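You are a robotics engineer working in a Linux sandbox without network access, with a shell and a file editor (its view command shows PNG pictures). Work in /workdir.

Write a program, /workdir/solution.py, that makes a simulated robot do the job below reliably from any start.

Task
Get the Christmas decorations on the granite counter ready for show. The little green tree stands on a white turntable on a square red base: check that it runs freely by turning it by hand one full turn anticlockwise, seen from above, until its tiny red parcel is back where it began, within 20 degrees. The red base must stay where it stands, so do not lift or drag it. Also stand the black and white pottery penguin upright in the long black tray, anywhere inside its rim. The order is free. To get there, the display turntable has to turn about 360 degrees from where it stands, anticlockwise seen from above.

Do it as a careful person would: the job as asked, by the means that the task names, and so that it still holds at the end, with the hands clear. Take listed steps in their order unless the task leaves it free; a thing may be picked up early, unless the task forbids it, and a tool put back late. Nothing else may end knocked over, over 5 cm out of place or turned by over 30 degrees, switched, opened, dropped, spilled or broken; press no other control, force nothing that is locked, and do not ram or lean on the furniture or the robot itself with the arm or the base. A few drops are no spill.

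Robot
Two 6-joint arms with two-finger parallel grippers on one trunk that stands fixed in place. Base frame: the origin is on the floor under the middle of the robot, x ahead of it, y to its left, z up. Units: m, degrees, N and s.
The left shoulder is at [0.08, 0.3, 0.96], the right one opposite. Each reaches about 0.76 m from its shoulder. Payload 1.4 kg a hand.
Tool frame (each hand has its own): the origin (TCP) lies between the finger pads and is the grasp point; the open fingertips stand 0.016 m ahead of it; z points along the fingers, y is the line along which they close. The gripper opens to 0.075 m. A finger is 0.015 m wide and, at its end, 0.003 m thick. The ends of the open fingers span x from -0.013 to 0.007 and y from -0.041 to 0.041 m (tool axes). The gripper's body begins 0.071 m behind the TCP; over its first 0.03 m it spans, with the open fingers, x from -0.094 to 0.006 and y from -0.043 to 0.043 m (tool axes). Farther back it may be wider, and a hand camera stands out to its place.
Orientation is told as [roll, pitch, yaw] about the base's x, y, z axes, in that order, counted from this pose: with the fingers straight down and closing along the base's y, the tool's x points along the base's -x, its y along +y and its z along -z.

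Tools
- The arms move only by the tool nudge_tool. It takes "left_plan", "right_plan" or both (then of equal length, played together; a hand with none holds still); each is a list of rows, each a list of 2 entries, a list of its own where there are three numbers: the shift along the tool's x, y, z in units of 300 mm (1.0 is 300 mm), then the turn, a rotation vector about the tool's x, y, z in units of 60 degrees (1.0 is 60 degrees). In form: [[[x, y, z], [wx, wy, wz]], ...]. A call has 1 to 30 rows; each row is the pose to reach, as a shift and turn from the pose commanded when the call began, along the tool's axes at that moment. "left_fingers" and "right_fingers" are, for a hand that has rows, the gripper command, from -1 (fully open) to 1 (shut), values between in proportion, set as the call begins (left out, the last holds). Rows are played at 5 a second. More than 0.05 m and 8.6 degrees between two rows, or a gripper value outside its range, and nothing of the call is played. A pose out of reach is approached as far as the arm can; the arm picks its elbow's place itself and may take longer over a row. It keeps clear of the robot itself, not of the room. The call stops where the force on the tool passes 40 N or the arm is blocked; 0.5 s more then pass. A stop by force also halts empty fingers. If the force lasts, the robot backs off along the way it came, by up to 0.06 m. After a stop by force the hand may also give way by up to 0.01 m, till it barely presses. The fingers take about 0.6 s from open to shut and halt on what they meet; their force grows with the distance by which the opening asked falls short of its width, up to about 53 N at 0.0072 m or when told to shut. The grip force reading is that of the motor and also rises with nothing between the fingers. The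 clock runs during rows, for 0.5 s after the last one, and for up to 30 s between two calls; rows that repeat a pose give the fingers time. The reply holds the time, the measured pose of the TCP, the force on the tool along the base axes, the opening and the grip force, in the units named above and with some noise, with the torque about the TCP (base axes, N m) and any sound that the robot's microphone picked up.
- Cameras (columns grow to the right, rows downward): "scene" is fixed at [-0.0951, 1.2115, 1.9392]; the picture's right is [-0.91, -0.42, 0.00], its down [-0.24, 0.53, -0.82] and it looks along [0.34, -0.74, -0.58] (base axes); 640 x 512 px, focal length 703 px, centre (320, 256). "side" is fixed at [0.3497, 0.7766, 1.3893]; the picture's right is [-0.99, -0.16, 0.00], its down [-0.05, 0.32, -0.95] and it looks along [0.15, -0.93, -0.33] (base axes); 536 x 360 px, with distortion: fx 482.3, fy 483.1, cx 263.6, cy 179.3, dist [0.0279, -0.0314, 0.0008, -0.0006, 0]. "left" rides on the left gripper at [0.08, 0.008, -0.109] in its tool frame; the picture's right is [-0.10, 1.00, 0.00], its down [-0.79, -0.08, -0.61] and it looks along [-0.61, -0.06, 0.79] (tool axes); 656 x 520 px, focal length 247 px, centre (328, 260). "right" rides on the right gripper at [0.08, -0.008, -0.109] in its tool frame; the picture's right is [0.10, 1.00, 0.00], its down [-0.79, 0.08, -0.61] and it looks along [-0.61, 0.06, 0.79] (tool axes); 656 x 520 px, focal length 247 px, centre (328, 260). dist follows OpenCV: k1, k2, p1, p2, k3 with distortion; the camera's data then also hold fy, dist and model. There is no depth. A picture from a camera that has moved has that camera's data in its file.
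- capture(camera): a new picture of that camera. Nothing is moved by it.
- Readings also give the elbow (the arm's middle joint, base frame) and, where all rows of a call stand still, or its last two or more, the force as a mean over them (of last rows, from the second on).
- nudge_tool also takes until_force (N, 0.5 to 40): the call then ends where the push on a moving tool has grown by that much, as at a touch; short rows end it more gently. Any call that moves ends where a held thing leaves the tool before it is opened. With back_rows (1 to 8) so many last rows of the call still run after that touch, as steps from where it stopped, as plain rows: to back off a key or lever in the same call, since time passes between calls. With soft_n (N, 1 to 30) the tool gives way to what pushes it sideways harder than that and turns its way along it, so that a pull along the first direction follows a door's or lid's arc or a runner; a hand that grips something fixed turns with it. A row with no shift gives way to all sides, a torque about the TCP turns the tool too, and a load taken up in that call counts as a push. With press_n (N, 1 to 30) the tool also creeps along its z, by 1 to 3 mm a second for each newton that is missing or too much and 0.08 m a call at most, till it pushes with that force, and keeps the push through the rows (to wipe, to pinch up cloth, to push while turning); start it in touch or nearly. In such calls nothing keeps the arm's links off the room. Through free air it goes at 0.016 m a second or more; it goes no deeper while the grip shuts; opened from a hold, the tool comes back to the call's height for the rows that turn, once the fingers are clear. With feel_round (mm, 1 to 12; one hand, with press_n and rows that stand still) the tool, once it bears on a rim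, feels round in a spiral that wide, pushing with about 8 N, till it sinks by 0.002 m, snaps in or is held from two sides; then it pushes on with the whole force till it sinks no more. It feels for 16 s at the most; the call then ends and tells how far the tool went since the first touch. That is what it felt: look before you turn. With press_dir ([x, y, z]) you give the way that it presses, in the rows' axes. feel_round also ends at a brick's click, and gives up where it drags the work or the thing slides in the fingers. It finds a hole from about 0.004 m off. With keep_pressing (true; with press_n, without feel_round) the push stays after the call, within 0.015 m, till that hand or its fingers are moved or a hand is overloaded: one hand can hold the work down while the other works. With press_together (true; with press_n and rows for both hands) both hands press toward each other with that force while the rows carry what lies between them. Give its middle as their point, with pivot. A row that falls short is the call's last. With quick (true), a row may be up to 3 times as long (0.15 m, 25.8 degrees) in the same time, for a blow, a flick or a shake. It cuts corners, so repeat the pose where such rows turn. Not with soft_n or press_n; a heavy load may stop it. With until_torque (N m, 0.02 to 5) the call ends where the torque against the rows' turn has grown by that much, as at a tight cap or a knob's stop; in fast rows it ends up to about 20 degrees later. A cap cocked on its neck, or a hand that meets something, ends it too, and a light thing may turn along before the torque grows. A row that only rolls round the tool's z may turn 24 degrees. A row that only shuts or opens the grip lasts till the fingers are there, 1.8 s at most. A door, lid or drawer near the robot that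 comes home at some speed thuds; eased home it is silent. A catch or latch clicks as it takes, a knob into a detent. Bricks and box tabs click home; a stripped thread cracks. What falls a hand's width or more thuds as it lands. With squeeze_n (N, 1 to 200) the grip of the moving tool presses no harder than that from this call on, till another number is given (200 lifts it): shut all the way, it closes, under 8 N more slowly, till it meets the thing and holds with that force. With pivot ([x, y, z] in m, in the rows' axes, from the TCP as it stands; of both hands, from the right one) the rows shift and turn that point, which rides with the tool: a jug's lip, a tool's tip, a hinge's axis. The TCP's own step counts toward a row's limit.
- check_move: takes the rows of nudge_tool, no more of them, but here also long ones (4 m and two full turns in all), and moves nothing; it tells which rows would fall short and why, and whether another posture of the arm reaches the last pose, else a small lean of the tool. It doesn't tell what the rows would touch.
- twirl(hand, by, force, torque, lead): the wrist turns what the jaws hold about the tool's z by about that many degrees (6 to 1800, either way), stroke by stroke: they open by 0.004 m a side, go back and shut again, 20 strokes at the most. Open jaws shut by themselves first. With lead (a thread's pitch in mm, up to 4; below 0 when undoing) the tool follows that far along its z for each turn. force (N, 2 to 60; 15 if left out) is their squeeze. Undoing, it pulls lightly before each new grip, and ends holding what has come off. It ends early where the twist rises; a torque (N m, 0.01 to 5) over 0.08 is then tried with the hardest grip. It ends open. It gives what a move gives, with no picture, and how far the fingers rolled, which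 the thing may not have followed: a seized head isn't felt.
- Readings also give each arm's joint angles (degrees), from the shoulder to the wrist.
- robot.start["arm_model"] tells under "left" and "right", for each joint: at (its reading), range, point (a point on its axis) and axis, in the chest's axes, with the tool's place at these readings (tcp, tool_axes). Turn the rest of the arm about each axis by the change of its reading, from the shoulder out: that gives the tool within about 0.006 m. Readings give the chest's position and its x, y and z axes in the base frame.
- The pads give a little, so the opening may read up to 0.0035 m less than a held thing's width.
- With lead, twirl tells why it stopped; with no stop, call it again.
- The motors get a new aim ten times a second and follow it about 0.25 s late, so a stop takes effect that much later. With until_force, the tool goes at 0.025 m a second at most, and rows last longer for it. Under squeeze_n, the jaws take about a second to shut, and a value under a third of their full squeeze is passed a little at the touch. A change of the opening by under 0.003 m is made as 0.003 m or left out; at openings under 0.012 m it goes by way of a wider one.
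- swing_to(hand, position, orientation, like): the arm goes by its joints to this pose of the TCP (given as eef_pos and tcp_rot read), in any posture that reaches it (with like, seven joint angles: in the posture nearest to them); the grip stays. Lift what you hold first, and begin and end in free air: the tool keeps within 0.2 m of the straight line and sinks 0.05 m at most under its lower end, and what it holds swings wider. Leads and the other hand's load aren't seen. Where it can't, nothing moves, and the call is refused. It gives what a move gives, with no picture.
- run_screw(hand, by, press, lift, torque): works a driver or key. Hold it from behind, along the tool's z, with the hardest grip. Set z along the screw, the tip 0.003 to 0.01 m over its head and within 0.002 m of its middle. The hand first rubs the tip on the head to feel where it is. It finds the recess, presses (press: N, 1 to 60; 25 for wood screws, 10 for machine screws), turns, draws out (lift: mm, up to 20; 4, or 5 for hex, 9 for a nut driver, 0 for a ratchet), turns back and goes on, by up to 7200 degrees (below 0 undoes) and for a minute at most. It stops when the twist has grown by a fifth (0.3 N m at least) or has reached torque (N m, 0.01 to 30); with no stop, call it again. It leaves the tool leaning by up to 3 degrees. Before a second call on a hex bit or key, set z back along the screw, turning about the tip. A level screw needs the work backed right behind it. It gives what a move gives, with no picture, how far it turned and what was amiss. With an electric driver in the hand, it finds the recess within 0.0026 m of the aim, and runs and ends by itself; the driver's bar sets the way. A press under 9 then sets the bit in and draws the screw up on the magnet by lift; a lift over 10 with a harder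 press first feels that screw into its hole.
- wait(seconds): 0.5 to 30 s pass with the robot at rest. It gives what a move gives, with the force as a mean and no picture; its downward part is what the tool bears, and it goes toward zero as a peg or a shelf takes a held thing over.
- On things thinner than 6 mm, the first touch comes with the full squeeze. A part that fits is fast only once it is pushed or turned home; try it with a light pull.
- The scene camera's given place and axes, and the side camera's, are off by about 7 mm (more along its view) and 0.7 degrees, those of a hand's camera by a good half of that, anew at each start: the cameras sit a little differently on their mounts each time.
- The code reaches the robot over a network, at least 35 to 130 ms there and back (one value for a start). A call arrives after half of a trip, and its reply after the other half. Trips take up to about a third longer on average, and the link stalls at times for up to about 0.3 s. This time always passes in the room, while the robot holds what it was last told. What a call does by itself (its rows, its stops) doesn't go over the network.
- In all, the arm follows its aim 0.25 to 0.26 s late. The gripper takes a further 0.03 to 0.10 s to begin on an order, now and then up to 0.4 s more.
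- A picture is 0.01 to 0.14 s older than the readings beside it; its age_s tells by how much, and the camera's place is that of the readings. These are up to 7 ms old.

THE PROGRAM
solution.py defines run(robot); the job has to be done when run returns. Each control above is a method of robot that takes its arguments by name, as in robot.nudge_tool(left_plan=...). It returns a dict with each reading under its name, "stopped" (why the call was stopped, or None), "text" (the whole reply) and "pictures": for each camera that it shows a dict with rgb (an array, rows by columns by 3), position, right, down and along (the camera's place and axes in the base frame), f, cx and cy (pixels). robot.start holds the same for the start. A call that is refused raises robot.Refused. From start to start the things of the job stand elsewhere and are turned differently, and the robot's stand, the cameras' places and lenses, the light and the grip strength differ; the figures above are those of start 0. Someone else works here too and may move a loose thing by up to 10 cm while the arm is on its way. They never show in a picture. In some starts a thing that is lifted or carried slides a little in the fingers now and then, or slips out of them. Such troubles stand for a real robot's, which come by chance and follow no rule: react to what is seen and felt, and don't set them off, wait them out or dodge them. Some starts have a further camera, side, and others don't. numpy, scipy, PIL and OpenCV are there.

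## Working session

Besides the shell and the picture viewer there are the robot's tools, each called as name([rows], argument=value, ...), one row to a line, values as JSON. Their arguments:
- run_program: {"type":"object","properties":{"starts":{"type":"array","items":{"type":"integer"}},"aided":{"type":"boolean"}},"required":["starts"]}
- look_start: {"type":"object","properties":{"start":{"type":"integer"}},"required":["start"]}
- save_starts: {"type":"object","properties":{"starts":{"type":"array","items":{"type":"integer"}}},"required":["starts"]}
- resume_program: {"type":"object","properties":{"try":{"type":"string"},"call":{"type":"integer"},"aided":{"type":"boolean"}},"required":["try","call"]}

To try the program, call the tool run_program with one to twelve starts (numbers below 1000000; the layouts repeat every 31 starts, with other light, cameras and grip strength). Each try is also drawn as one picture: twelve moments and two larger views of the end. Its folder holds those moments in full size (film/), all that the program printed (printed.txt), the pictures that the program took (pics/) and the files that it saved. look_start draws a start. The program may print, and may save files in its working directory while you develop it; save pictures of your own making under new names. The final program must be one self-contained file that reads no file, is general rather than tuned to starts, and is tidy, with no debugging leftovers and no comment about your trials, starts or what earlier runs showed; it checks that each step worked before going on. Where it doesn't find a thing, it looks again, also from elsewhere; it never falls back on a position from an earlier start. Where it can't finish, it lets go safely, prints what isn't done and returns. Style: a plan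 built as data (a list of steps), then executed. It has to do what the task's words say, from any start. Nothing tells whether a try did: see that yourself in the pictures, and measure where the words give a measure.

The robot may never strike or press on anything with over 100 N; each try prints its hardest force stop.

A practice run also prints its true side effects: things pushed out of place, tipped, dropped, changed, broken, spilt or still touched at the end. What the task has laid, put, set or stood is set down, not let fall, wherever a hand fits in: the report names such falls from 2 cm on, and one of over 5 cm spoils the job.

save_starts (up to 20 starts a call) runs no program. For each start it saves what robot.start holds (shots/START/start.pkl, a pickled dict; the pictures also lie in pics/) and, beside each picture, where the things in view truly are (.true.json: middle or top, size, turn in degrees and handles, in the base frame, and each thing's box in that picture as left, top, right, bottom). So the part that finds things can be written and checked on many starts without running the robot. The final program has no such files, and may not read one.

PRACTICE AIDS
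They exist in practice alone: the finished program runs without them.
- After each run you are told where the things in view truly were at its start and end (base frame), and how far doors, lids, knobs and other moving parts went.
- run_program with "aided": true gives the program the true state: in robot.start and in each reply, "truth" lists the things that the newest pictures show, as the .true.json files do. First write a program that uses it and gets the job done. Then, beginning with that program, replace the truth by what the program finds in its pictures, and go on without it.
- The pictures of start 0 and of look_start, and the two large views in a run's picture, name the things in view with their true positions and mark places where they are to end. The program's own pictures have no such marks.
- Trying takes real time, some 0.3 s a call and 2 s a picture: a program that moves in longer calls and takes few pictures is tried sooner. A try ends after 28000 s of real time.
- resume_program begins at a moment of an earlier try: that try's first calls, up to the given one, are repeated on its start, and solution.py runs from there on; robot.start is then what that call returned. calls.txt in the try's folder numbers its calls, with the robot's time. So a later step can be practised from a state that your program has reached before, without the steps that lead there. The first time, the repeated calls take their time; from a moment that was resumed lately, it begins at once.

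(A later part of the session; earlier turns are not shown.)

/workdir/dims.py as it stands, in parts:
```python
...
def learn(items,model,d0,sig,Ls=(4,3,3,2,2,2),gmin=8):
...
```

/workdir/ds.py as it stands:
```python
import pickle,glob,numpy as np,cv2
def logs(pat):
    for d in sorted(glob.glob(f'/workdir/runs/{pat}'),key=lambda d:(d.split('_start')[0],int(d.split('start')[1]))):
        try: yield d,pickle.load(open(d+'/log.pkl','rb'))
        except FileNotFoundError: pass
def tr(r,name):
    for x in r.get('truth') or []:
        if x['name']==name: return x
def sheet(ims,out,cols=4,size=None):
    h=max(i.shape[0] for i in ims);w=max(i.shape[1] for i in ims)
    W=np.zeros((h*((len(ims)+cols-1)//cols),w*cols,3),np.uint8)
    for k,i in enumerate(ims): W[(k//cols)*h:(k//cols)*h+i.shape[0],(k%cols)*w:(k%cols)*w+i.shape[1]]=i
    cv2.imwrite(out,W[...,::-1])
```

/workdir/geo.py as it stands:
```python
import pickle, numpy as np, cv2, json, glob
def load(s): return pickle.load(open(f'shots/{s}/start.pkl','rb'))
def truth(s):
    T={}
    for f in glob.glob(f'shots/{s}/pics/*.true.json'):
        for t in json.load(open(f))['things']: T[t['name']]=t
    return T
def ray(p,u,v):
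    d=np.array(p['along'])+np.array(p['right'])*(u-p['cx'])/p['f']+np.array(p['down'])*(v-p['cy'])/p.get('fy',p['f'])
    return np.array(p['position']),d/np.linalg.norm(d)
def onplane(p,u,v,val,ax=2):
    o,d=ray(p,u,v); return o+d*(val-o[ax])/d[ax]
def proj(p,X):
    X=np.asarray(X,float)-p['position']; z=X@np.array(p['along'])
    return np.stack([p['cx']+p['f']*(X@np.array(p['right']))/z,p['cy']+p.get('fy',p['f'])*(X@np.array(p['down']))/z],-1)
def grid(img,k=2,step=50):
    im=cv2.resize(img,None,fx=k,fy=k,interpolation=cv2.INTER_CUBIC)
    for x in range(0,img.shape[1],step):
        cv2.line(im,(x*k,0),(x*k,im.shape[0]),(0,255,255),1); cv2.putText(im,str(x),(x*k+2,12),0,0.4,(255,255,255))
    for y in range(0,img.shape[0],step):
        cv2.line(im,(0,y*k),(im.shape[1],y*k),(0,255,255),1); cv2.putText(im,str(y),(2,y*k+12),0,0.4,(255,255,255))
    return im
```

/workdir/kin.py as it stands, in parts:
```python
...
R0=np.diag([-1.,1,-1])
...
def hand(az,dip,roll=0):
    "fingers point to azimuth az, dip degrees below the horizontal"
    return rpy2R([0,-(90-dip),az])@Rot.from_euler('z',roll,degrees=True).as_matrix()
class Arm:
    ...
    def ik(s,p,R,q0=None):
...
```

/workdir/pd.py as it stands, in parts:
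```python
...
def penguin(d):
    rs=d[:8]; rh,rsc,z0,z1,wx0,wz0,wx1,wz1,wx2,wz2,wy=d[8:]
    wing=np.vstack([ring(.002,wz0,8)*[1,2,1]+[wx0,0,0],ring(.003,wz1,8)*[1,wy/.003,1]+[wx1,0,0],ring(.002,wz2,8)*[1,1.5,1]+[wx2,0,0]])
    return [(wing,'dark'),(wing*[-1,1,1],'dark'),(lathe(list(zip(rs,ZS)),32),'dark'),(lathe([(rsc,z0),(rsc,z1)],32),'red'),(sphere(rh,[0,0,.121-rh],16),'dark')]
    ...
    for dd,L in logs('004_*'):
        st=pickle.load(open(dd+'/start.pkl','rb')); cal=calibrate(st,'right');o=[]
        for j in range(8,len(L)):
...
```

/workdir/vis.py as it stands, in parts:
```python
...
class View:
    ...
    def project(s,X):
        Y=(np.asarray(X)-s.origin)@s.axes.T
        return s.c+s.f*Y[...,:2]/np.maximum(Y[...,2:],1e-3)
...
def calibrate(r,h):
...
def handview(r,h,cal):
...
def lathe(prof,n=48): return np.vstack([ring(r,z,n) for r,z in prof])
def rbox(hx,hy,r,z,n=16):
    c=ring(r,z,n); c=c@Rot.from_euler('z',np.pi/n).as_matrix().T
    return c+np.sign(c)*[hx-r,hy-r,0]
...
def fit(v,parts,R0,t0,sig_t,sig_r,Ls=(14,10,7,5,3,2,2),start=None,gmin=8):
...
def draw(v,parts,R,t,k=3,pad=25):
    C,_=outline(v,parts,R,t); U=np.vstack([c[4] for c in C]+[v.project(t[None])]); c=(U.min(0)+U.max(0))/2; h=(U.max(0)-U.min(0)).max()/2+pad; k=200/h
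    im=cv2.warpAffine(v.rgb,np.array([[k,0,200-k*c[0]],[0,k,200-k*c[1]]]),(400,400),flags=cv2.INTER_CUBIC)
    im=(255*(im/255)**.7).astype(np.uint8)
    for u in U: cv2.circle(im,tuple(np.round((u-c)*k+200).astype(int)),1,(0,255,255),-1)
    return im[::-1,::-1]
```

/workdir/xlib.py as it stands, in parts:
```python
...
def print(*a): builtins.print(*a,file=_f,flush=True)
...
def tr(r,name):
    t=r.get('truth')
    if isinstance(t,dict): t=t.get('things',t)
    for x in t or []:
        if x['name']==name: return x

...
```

View /tmp/a.png

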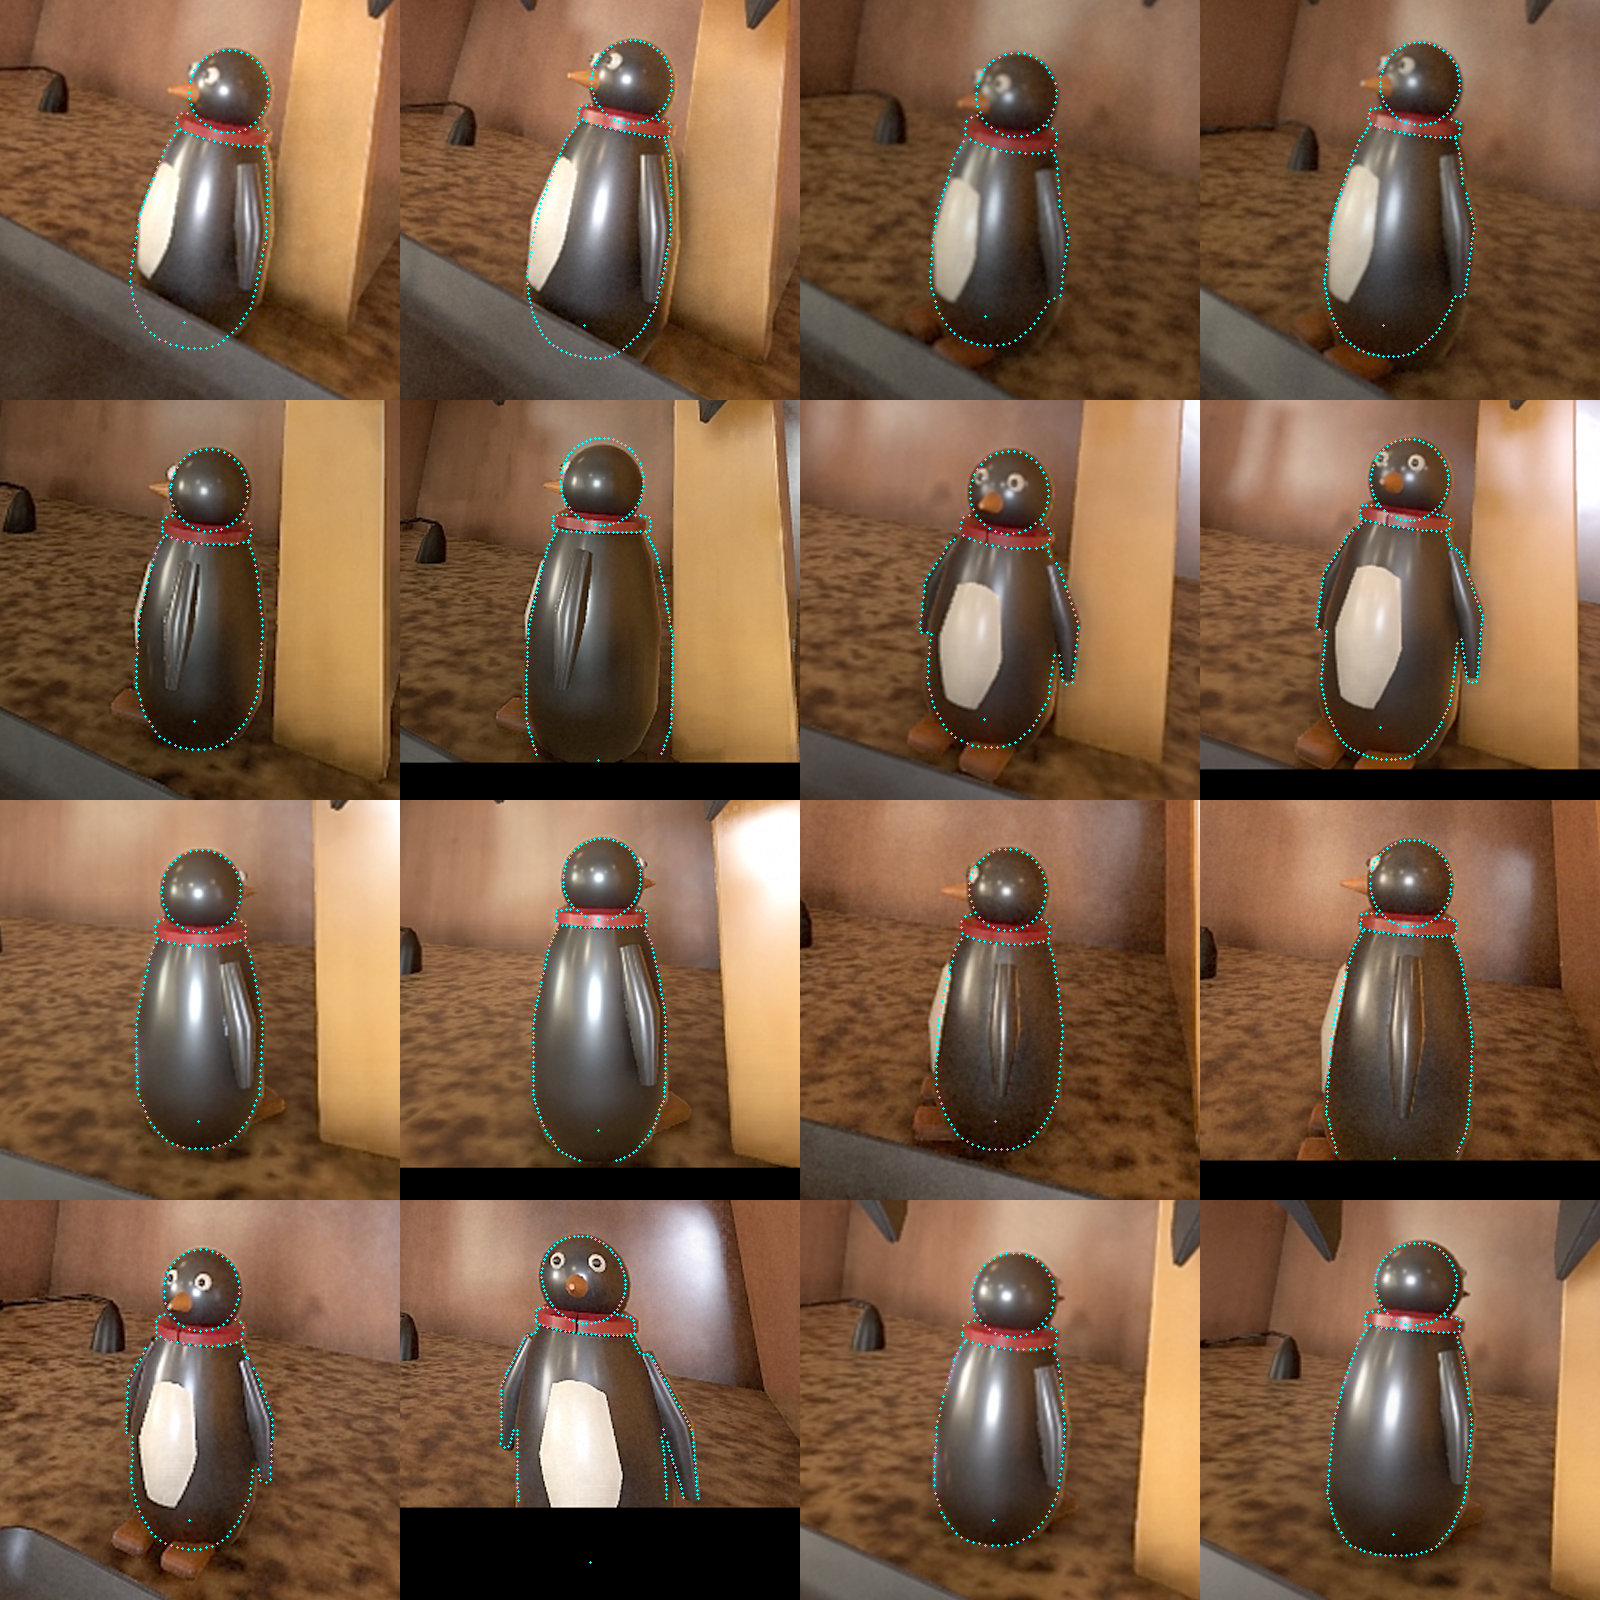

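```bash
cd /workdir && python - <<'E'
from geo import *
exec(open('kin.py').read())
np.set_printoptions(precision=3,suppress=True,linewidth=150)
for s in range(31):
    st=load(s);T=truth(s)
    d=[t for n,t in T.items() if 'left door' in n and 'near' in n]
    if not d: print(s,'no door',list(T)); continue
    d=d[0]
    if s==1: print(d)
    off=np.array(d['centre'][:2])-[0.493,0.528]
    if s in(0,1): print(d['centre'])
    P=np.array(T['pottery penguin']['centre']); Tr=np.array(T['long black tray']['centre']); D=np.array(T['turning tree display']['centre'])
    o=[]
    for h,sy in(('left',.3),('right',-.3)):
        A=Arm(st,h); az=np.degrees(np.arctan2(P[1]-sy,P[0]-.06)); best=None
        for dip in range(50,-5,-2):
            q,e=A.ik(np.r_[P[:2],1.036],hand(az,dip))
            if e<1e-3 and q[2]>18: best=dip;break
        o.append((round(az),best))
    print(s,'off',off,'P',P[:2],'P in room',P[:2]-off,'P-tray',(P-Tr)[:2],'P-D',(P-D)[:2],o)
E
```

```text
[0.493, 0.348, 0.509]
0 off [ 0.   -0.18] P [ 0.682 -0.059] P in room [0.682 0.121] P-tray [0.136 0.074] P-D [ 0.132 -0.227] [(-30, 16), (21, 28)]
{'name': 'near cupboard left door', 'centre': [0.493, 0.448, 0.509], 'handles': [[0.453, 0.221, 0.765]], 'moves': 'turns', 'axis': [0.0, 0.0, -1.0], 'pivot': [0.482, 0.705, 0.15], 'now': 0.0, 'shut_open': [0.0, 88.0], 'box': [274, 147, 656, 384]}
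[0.493, 0.448, 0.509]
1 off [ 0.   -0.08] P [ 0.648 -0.027] P in room [0.648 0.053] P-tray [0.098 0.018] P-D [ 0.098 -0.297] [(-29, 28), (25, 32)]
2 off [ 0.   -0.13] P [ 0.675 -0.042] P in room [0.675 0.088] P-tray [0.125 0.07 ] P-D [ 0.125 -0.245] [(-29, 20), (23, 28)]
3 off [ 0.   -0.13] P [0.669 0.001] P in room [0.669 0.131] P-tray [0.119 0.014] P-D [ 0.119 -0.301] [(-26, 26), (26, 26)]
4 off [ 0.   -0.08] P [0.675 0.027] P in room [0.675 0.107] P-tray [0.125 0.056] P-D [ 0.125 -0.259] [(-24, 28), (28, 22)]
5 off [ 0.   -0.08] P [ 0.683 -0.006] P in room [0.683 0.074] P-tray [0.133 0.051] P-D [ 0.133 -0.264] [(-26, 22), (25, 24)]
6 no door ['display turntable', 'pottery penguin', 'black tray', 'left stocking holder', 'turning display switch', 'turning tree display', 'stocking loop', 'long black tray', 'tall cookie tin', 'left christmas stocking']
7 off [ 0.05 -0.23] P [ 0.727 -0.164] P in room [0.677 0.066] P-tray [0.127 0.071] P-D [ 0.127 -0.244] [(-35, None), (12, 26)]
8 off [ 0.   -0.18] P [ 0.686 -0.092] P in room [0.686 0.088] P-tray [ 0.141 -0.048] P-D [ 0.136 -0.333] [(-32, 10), (18, 30)]
9 off [ 0.   -0.28] P [ 0.686 -0.08 ] P in room [0.686 0.2  ] P-tray [0.136 0.082] P-D [ 0.136 -0.233] [(-31, 12), (19, 30)]
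10 off [ 0.   -0.08] P [ 0.686 -0.007] P in room [0.686 0.073] P-tray [0.141 0.053] P-D [ 0.136 -0.276] [(-26, 22), (25, 24)]
11 off [ 0.   -0.28] P [ 0.673 -0.154] P in room [0.673 0.126] P-tray [0.123 0.091] P-D [ 0.123 -0.224] [(-37, -2), (13, 36)]
12 off [ 0.   -0.28] P [ 0.685 -0.123] P in room [0.685 0.157] P-tray [0.135 0.101] P-D [ 0.135 -0.214] [(-34, 2), (16, 32)]
13 off [ 0.05 -0.13] P [0.721 0.054] P in room [0.671 0.184] P-tray [0.133 0.154] P-D [ 0.121 -0.236] [(-20, 20), (28, 4)]
14 no door ['display turntable', 'pottery penguin', 'black tray', 'left stocking holder', 'turning tree display', 'stocking loop', 'turning display switch', 'long black tray', 'left christmas stocking', 'tall cookie tin']
15 off [ 0.   -0.13] P [ 0.678 -0.039] P in room [0.678 0.091] P-tray [ 0.128 -0.046] P-D [ 0.128 -0.361] [(-29, 20), (23, 28)]
16 off [ 0.   -0.13] P [0.668 0.09 ] P in room [0.668 0.22 ] P-tray [0.118 0.133] P-D [ 0.118 -0.182] [(-19, 34), (33, 14)]
17 off [ 0.   -0.13] P [ 0.648 -0.118] P in room [0.648 0.012] P-tray [0.098 0.019] P-D [ 0.098 -0.296] [(-35, 14), (17, 40)]
18 off [ 0.   -0.13] P [ 0.68  -0.033] P in room [0.68  0.097] P-tray [0.13  0.005] P-D [ 0.13 -0.31] [(-28, 20), (23, 26)]
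19 off [ 0.   -0.18] P [ 0.677 -0.034] P in room [0.677 0.146] P-tray [0.127 0.066] P-D [ 0.127 -0.249] [(-28, 20), (23, 28)]
20 off [ 0.   -0.28] P [ 0.689 -0.13 ] P in room [0.689 0.15 ] P-tray [0.139 0.08 ] P-D [ 0.139 -0.235] [(-34, 0), (15, 32)]
21 off [ 0.05 -0.23] P [ 0.729 -0.127] P in room [0.679 0.103] P-tray [0.129 0.034] P-D [ 0.129 -0.281] [(-33, None), (14, 24)]
22 off [ 0.   -0.13] P [ 0.668 -0.05 ] P in room [0.668 0.08 ] P-tray [0.118 0.007] P-D [ 0.118 -0.308] [(-30, 20), (22, 30)]
23 off [ 0.   -0.28] P [ 0.688 -0.072] P in room [0.688 0.208] P-tray [0.138 0.12 ] P-D [ 0.138 -0.195] [(-31, 12), (20, 28)]
24 off [ 0.05 -0.08] P [ 0.708 -0.114] P in room [ 0.658 -0.034] P-tray [0.128 0.021] P-D [ 0.128 -0.294] [(-33, None), (16, 28)]
25 off [ 0.05 -0.23] P [ 0.739 -0.152] P in room [0.689 0.078] P-tray [0.139 0.006] P-D [ 0.139 -0.309] [(-34, None), (12, 22)]
26 off [ 0.05 -0.08] P [ 0.738 -0.011] P in room [0.688 0.069] P-tray [ 0.148 -0.019] P-D [ 0.138 -0.343] [(-25, 6), (23, 10)]
27 off [ 0.   -0.08] P [0.655 0.019] P in room [0.655 0.099] P-tray [0.105 0.063] P-D [ 0.105 -0.252] [(-25, 30), (28, 26)]
28 off [ 0.   -0.08] P [0.676 0.068] P in room [0.676 0.148] P-tray [0.126 0.094] P-D [ 0.126 -0.221] [(-21, 30), (31, 16)]
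29 off [ 0.   -0.08] P [ 0.648 -0.06 ] P in room [0.648 0.02 ] P-tray [0.098 0.018] P-D [ 0.098 -0.297] [(-31, 24), (22, 36)]
30 off [ 0.   -0.08] P [ 0.67  -0.129] P in room [ 0.67  -0.049] P-tray [ 0.12  -0.047] P-D [ 0.12  -0.362] [(-35, 6), (16, 36)]
```

```bash
cd /workdir && cat > post.py <<'E'
from pd import *
d=np.array([0.0195,0.0241,0.0281,0.029,0.0295,0.0269,0.0239,0.0184,0.0194,0.0218,0.0811,0.0859,0.0258,0.0733,0.0371,0.0511,0.0373,0.0277,0.0036])
ims=[]
for dd,L in logs('004_*'):
    if dd.split('start')[1] not in('1','5','7','8','26','30'): continue
    st=pickle.load(open(dd+'/start.pkl','rb')); cal=calibrate(st,'right')
    r=L[8][2]; p=tr(r,'pottery penguin'); v=handview(r,'right',cal); P=np.array(p['centre'])-[0,0,.06]; R0=Rot.from_euler('z',p['yaw'],degrees=True).as_matrix()
    R,t,q,n=max((fit(v,penguin(d),R0,P+[0,0,dz],.02,3,Ls=(20,14,10,7,5,3,2)) for dz in(-.015,0,.015)),key=lambda f:f[2])
    g=np.arange(-200,200)*.0006; X=t+np.stack(np.broadcast_arrays(-g[:,None],-g[None,:],0),-1); uv=v.project(X).astype(np.float32)
    im=cv2.remap(v.rgb,uv[...,0],uv[...,1],cv2.INTER_CUBIC); im=(255*(im/255)**.7).astype(np.uint8)
    for a in range(-5,6):
        for b in range(-5,6): cv2.circle(im,(200+int(a*33.3),200+int(b*33.3)),1,(0,255,255),-1)
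    cv2.circle(im,(200,200),50,(0,255,0),1); cv2.putText(im,dd[-8:],(3,14),0,.5,(0,255,255)); ims.append(im)
sheet(ims,'/tmp/a.png',3)
E
python post.py
```

```text
(no output)
```

View /tmp/a.png

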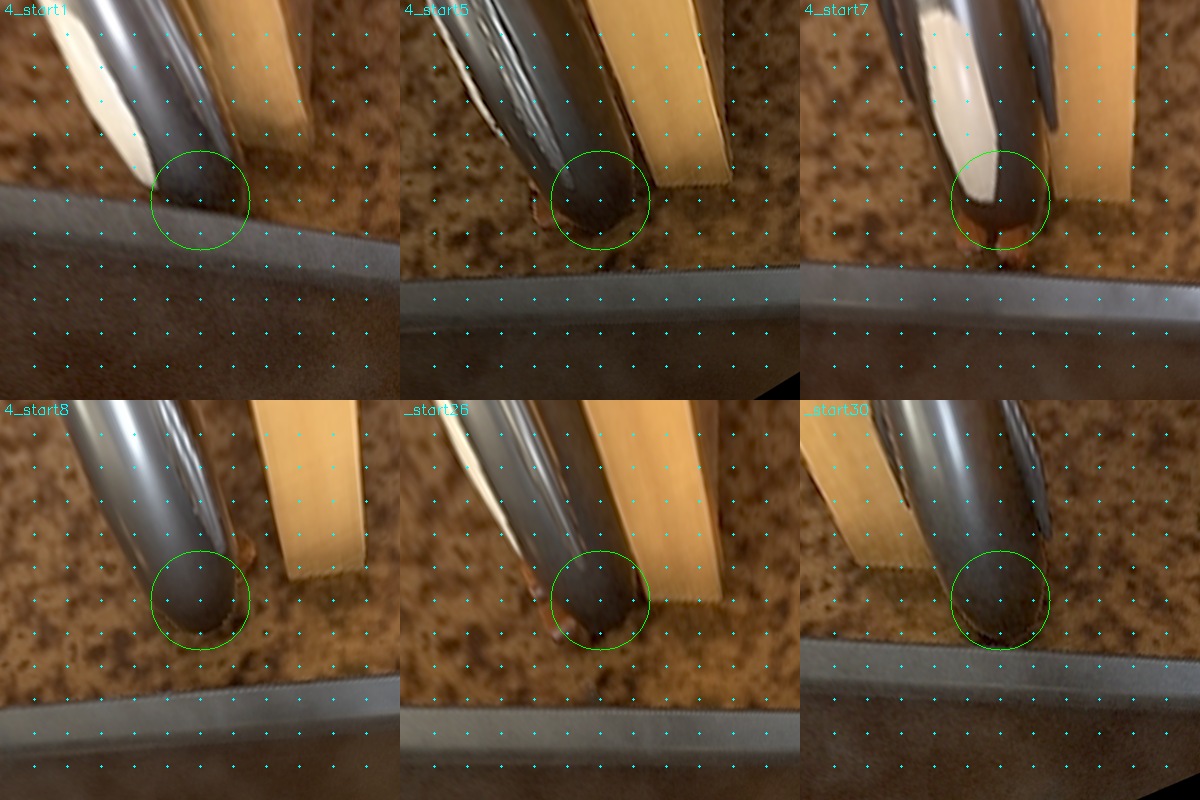

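```bash
cd /workdir && cat > td.py <<'E'
from dims import *
def tray(d):
    a0,b0,r0,a1,b1,r1,z1=d
    return [(np.vstack([rbox(a0,b0,r0,0.001),rbox(a1,b1,r1,z1-.002),rbox(a1,b1,r1,z1)]),'dark')]
d=[.195,.055,.015,.2,.06,.018,.022]; items=[]
for dd,L in logs('004_*'):
    st=pickle.load(open(dd+'/start.pkl','rb')); cal={h:calibrate(st,h) for h in('left','right')};o=[]
    p=tr(st,'long black tray'); 
    if dd.endswith('t1'): print(p)
    P=np.array(p['centre'])-[0,0,.011]; R0=Rot.from_euler('z',p['yaw'],degrees=True).as_matrix()
    for j in (0,1,7,8):
        h=L[j][1]; v=handview(L[j][2],h,cal[h])
        R,t,q,n=max((fit(v,tray(d),R0,P+[0,0,dz],.02,3,Ls=(20,14,10,7,5,3,2)) for dz in(-.015,0,.015)),key=lambda f:f[2])
        o.append((round(float(q),2),((t-P)*1000).round().tolist()))
        if q>.35: items.append([v,R,t,P,dd,j])
    print(dd[-8:],o)
d=learn(items,tray,d,[.003,.003,.005,.0002,.0005,.005,.001],gmin=5)
sheet([draw(it[0],tray(d),it[1],it[2]) for it in items[:8]],'/tmp/a.png')
E
python td.py
cat > pc.py <<'E'
from dims import *
DISPLAY=[(np.vstack([rbox(.0594,.0594,.003,.0082),rbox(.0594,.0594,.003,.047),rbox(.0585,.0585,.0021,.0491),rbox(.0565,.0565,.0005,.05)]),'red'),
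      (lathe([(.055,.052),(.055,.0578)]),'white'),
      (lathe([(.0328,.0696),(0,.125)]),'green'),(lathe([(.026,.0997),(0,.1435)]),'green'),(lathe([(.0173,.1276),(0,.160)]),'green')]
dd,L=list(logs('005_*'))[0]
st=pickle.load(open(dd+'/start.pkl','rb')); cal={h:calibrate(st,h) for h in('left','right')}
D=np.array(tr(st,'turning tree display')['centre'])-[0,0,.025]; ims=[]
for e in L:
    if e[0] not in('up','far'): continue
    h=e[1]; v=handview(e[2],h,cal[h]); R,t,q,n=fit(v,DISPLAY,np.eye(3),D,.02,4,Ls=(25,20,14,10,7,5,3,2)); a=tr(e[2],'display turntable')['now']
    Q=R@Rot.from_euler('z',a,degrees=True).as_matrix()
    g=np.arange(-200,200)*.0003; X=t+np.stack(np.broadcast_arrays(-g[:,None],-g[None,:],.058),-1)@Q.T; uv=v.project(X).astype(np.float32)
    im=cv2.remap(v.rgb,uv[...,0],uv[...,1],cv2.INTER_CUBIC); im=(255*(im/255)**.7).astype(np.uint8)
    for a_ in range(-5,6):
        for b in range(-5,6): cv2.circle(im,(200+int(a_*33.3),200+int(b*33.3)),1,(0,255,255),-1)
    cv2.putText(im,str(a),(3,14),0,.5,(0,255,255)); ims.append(im)
sheet(ims,'/tmp/b.png',3)
E
python pc.py
```

```text
{'name': 'long black tray', 'centre': [0.55, -0.045, 0.945], 'size': [0.4, 0.12, 0.022], 'yaw': -90.0, 'tilt': 0, 'foot_top_z': [0.934, 0.956]}
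4_start1 [(0.62, [-15.0, 6.0, 1.0]), (0.75, [-4.0, 13.0, 19.0]), (0.86, [5.0, -3.0, -10.0]), (0.77, [-25.0, -12.0, 26.0])]
4_start3 [(0.63, [-40.0, 18.0, 4.0]), (0.67, [-12.0, -3.0, 22.0]), (0.89, [-2.0, -8.0, -19.0]), (0.74, [-27.0, -31.0, 34.0])]
4_start5 [(0.71, [-13.0, 5.0, 3.0]), (0.75, [-9.0, -0.0, 0.0]), (0.6, [-10.0, 0.0, -6.0]), (0.81, [15.0, 13.0, -9.0])]
4_start7 [(0.76, [-15.0, 2.0, 18.0]), (0.74, [-8.0, 5.0, -0.0]), (0.94, [4.0, -17.0, 15.0]), (0.87, [4.0, 9.0, 0.0])]
4_start8 [(0.79, [-13.0, 17.0, 17.0]), (0.7, [-7.0, 2.0, 7.0]), (0.72, [-6.0, 4.0, 8.0]), (0.73, [14.0, -10.0, 1.0])]
_start11 [(0.75, [8.0, 28.0, 38.0]), (0.71, [-5.0, -1.0, 0.0]), (0.61, [-4.0, -27.0, -34.0]), (0.96, [6.0, -0.0, -4.0])]
_start13 [(0.8, [-9.0, 1.0, -7.0]), (0.76, [-18.0, -1.0, -20.0]), (0.91, [3.0, -8.0, -13.0]), (0.74, [-18.0, -1.0, -20.0])]
_start14 [(0.64, [-23.0, 12.0, -21.0]), (0.65, [-14.0, -16.0, 52.0]), (0.66, [-17.0, -0.0, -28.0]), (0.75, [-6.0, 16.0, 39.0])]
_start16 [(0.71, [-23.0, 22.0, 5.0]), (0.7, [-19.0, 4.0, 22.0]), (0.71, [-22.0, 18.0, 1.0]), (0.86, [17.0, 15.0, 2.0])]
_start20 [(0.65, [-6.0, 16.0, 52.0]), (0.66, [-4.0, 9.0, 7.0]), (0.67, [-17.0, 18.0, 52.0]), (0.87, [7.0, 3.0, 6.0])]
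_start26 [(0.71, [-30.0, 3.0, -20.0]), (0.79, [-8.0, -8.0, 31.0]), (0.71, [-32.0, 9.0, -16.0]), (0.39, [-14.0, -13.0, 37.0])]
_start30 [(0.65, [-14.0, 19.0, 19.0]), (0.73, [-9.0, -3.0, -6.0]), (0.83, [1.0, 24.0, 12.0]), (0.74, [-18.0, 5.0, 8.0])]
4 0.3824317400693067 [0.1939 0.055  0.014  0.1999 0.0612 0.0214 0.0223]
3 0.37866762110775243 [0.1933 0.0549 0.0131 0.1999 0.0615 0.0221 0.0226]
3 0.37753751154211734 [0.1928 0.0547 0.0129 0.1999 0.0617 0.0226 0.0228]
2 0.3773701605179771 [0.1927 0.0548 0.0129 0.1999 0.0616 0.0226 0.0228]
2 0.36732290795604317 [0.1926 0.0549 0.0129 0.1999 0.0615 0.0225 0.0227]
2 0.3560679005282743 [0.1925 0.0549 0.0129 0.1999 0.0615 0.0225 0.0227]
```

View /tmp/a.png

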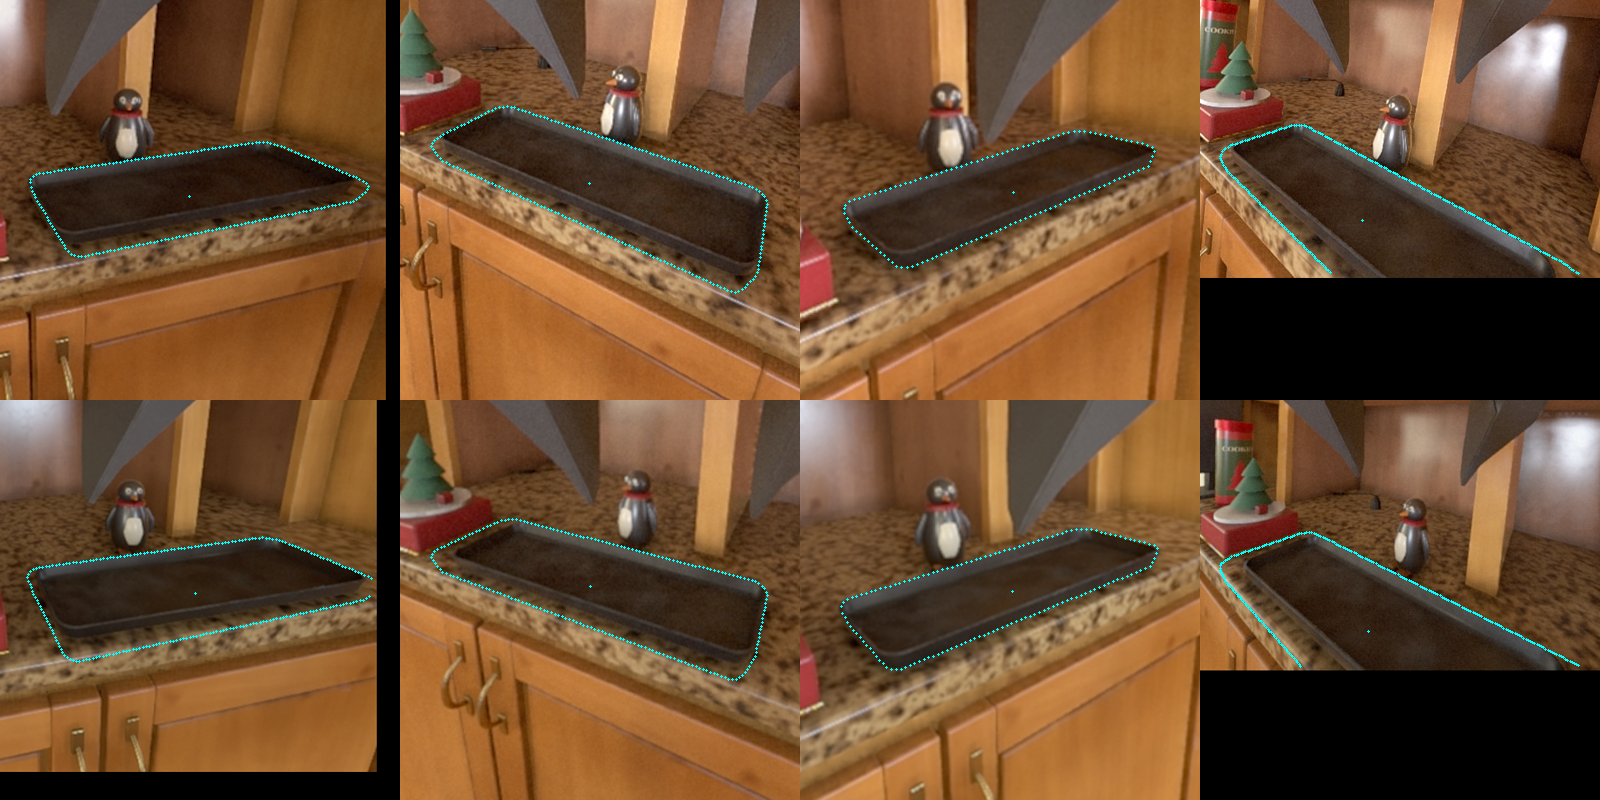

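View /tmp/b.png

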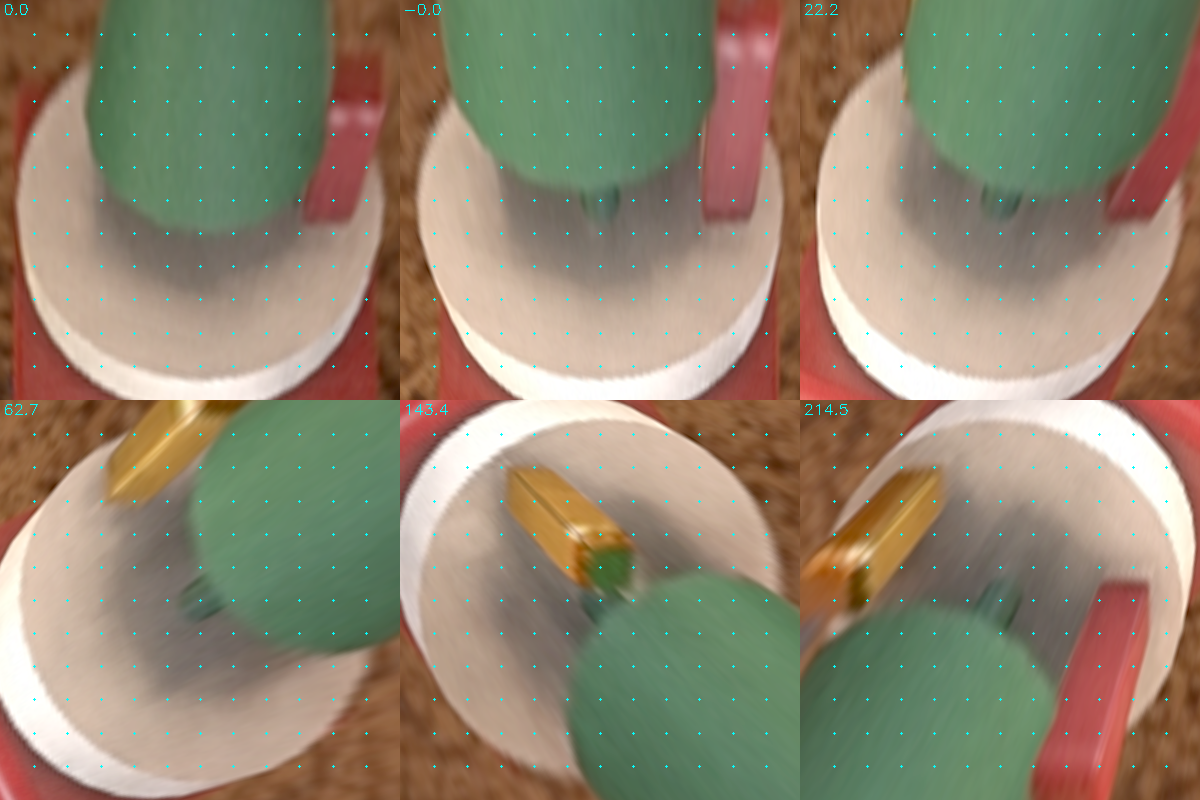

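```bash
cd /workdir && python - <<'E'
from ds import *
exec(open('kin.py').read()); exec(open('vis.py').read())
ims=[]
for dd,L in list(logs('004_*'))[0:12:2]:
    st=pickle.load(open(dd+'/start.pkl','rb')); cal=calibrate(st,'right')
    r=L[1][2]; v=handview(r,'right',cal)
    R,G,B=cv2.split(cv2.GaussianBlur(v.rgb.astype(np.float32),(0,0),.8))
    warm=np.median((R-B)[~v.hidden]); lum=np.median(G[~v.hidden]); print(dd[-8:],warm,lum,np.median(v.rgb[v.hidden],0))
    S=lambda m,a,b:np.clip((m-a)/(b-a),0,1)
    r_,g_,b_=np.log(R+10),np.log(G+10),np.log(B+10)
    dark=S((R-B)/warm,.6,.25); red=S(r_-2*g_+b_,.25,.6); green=S(g_-r_,0,.2); white=S(B/lum,1.3,2.2)*S(b_-r_,-.65,-.45)
    for im in (v.rgb,255*np.dstack([dark]*3),255*np.dstack([red,green,white])):
        ims.append(im.astype(np.uint8)[::-1,::-1][150:450,40:616])
sheet(ims,'/tmp/a.png',3)
E
```

```text
4_start1 107.8875 77.483734 [78. 57. 40.]
4_start5 75.26293 56.419792 [53. 39. 28.]
4_start8 81.83735 71.356155 [69. 51. 41.]
_start13 102.019394 83.97934 [80. 61. 52.]
_start16 76.510635 61.704765 [54. 39. 29.]
_start26 109.973145 76.33733 [60. 44. 29.]
```

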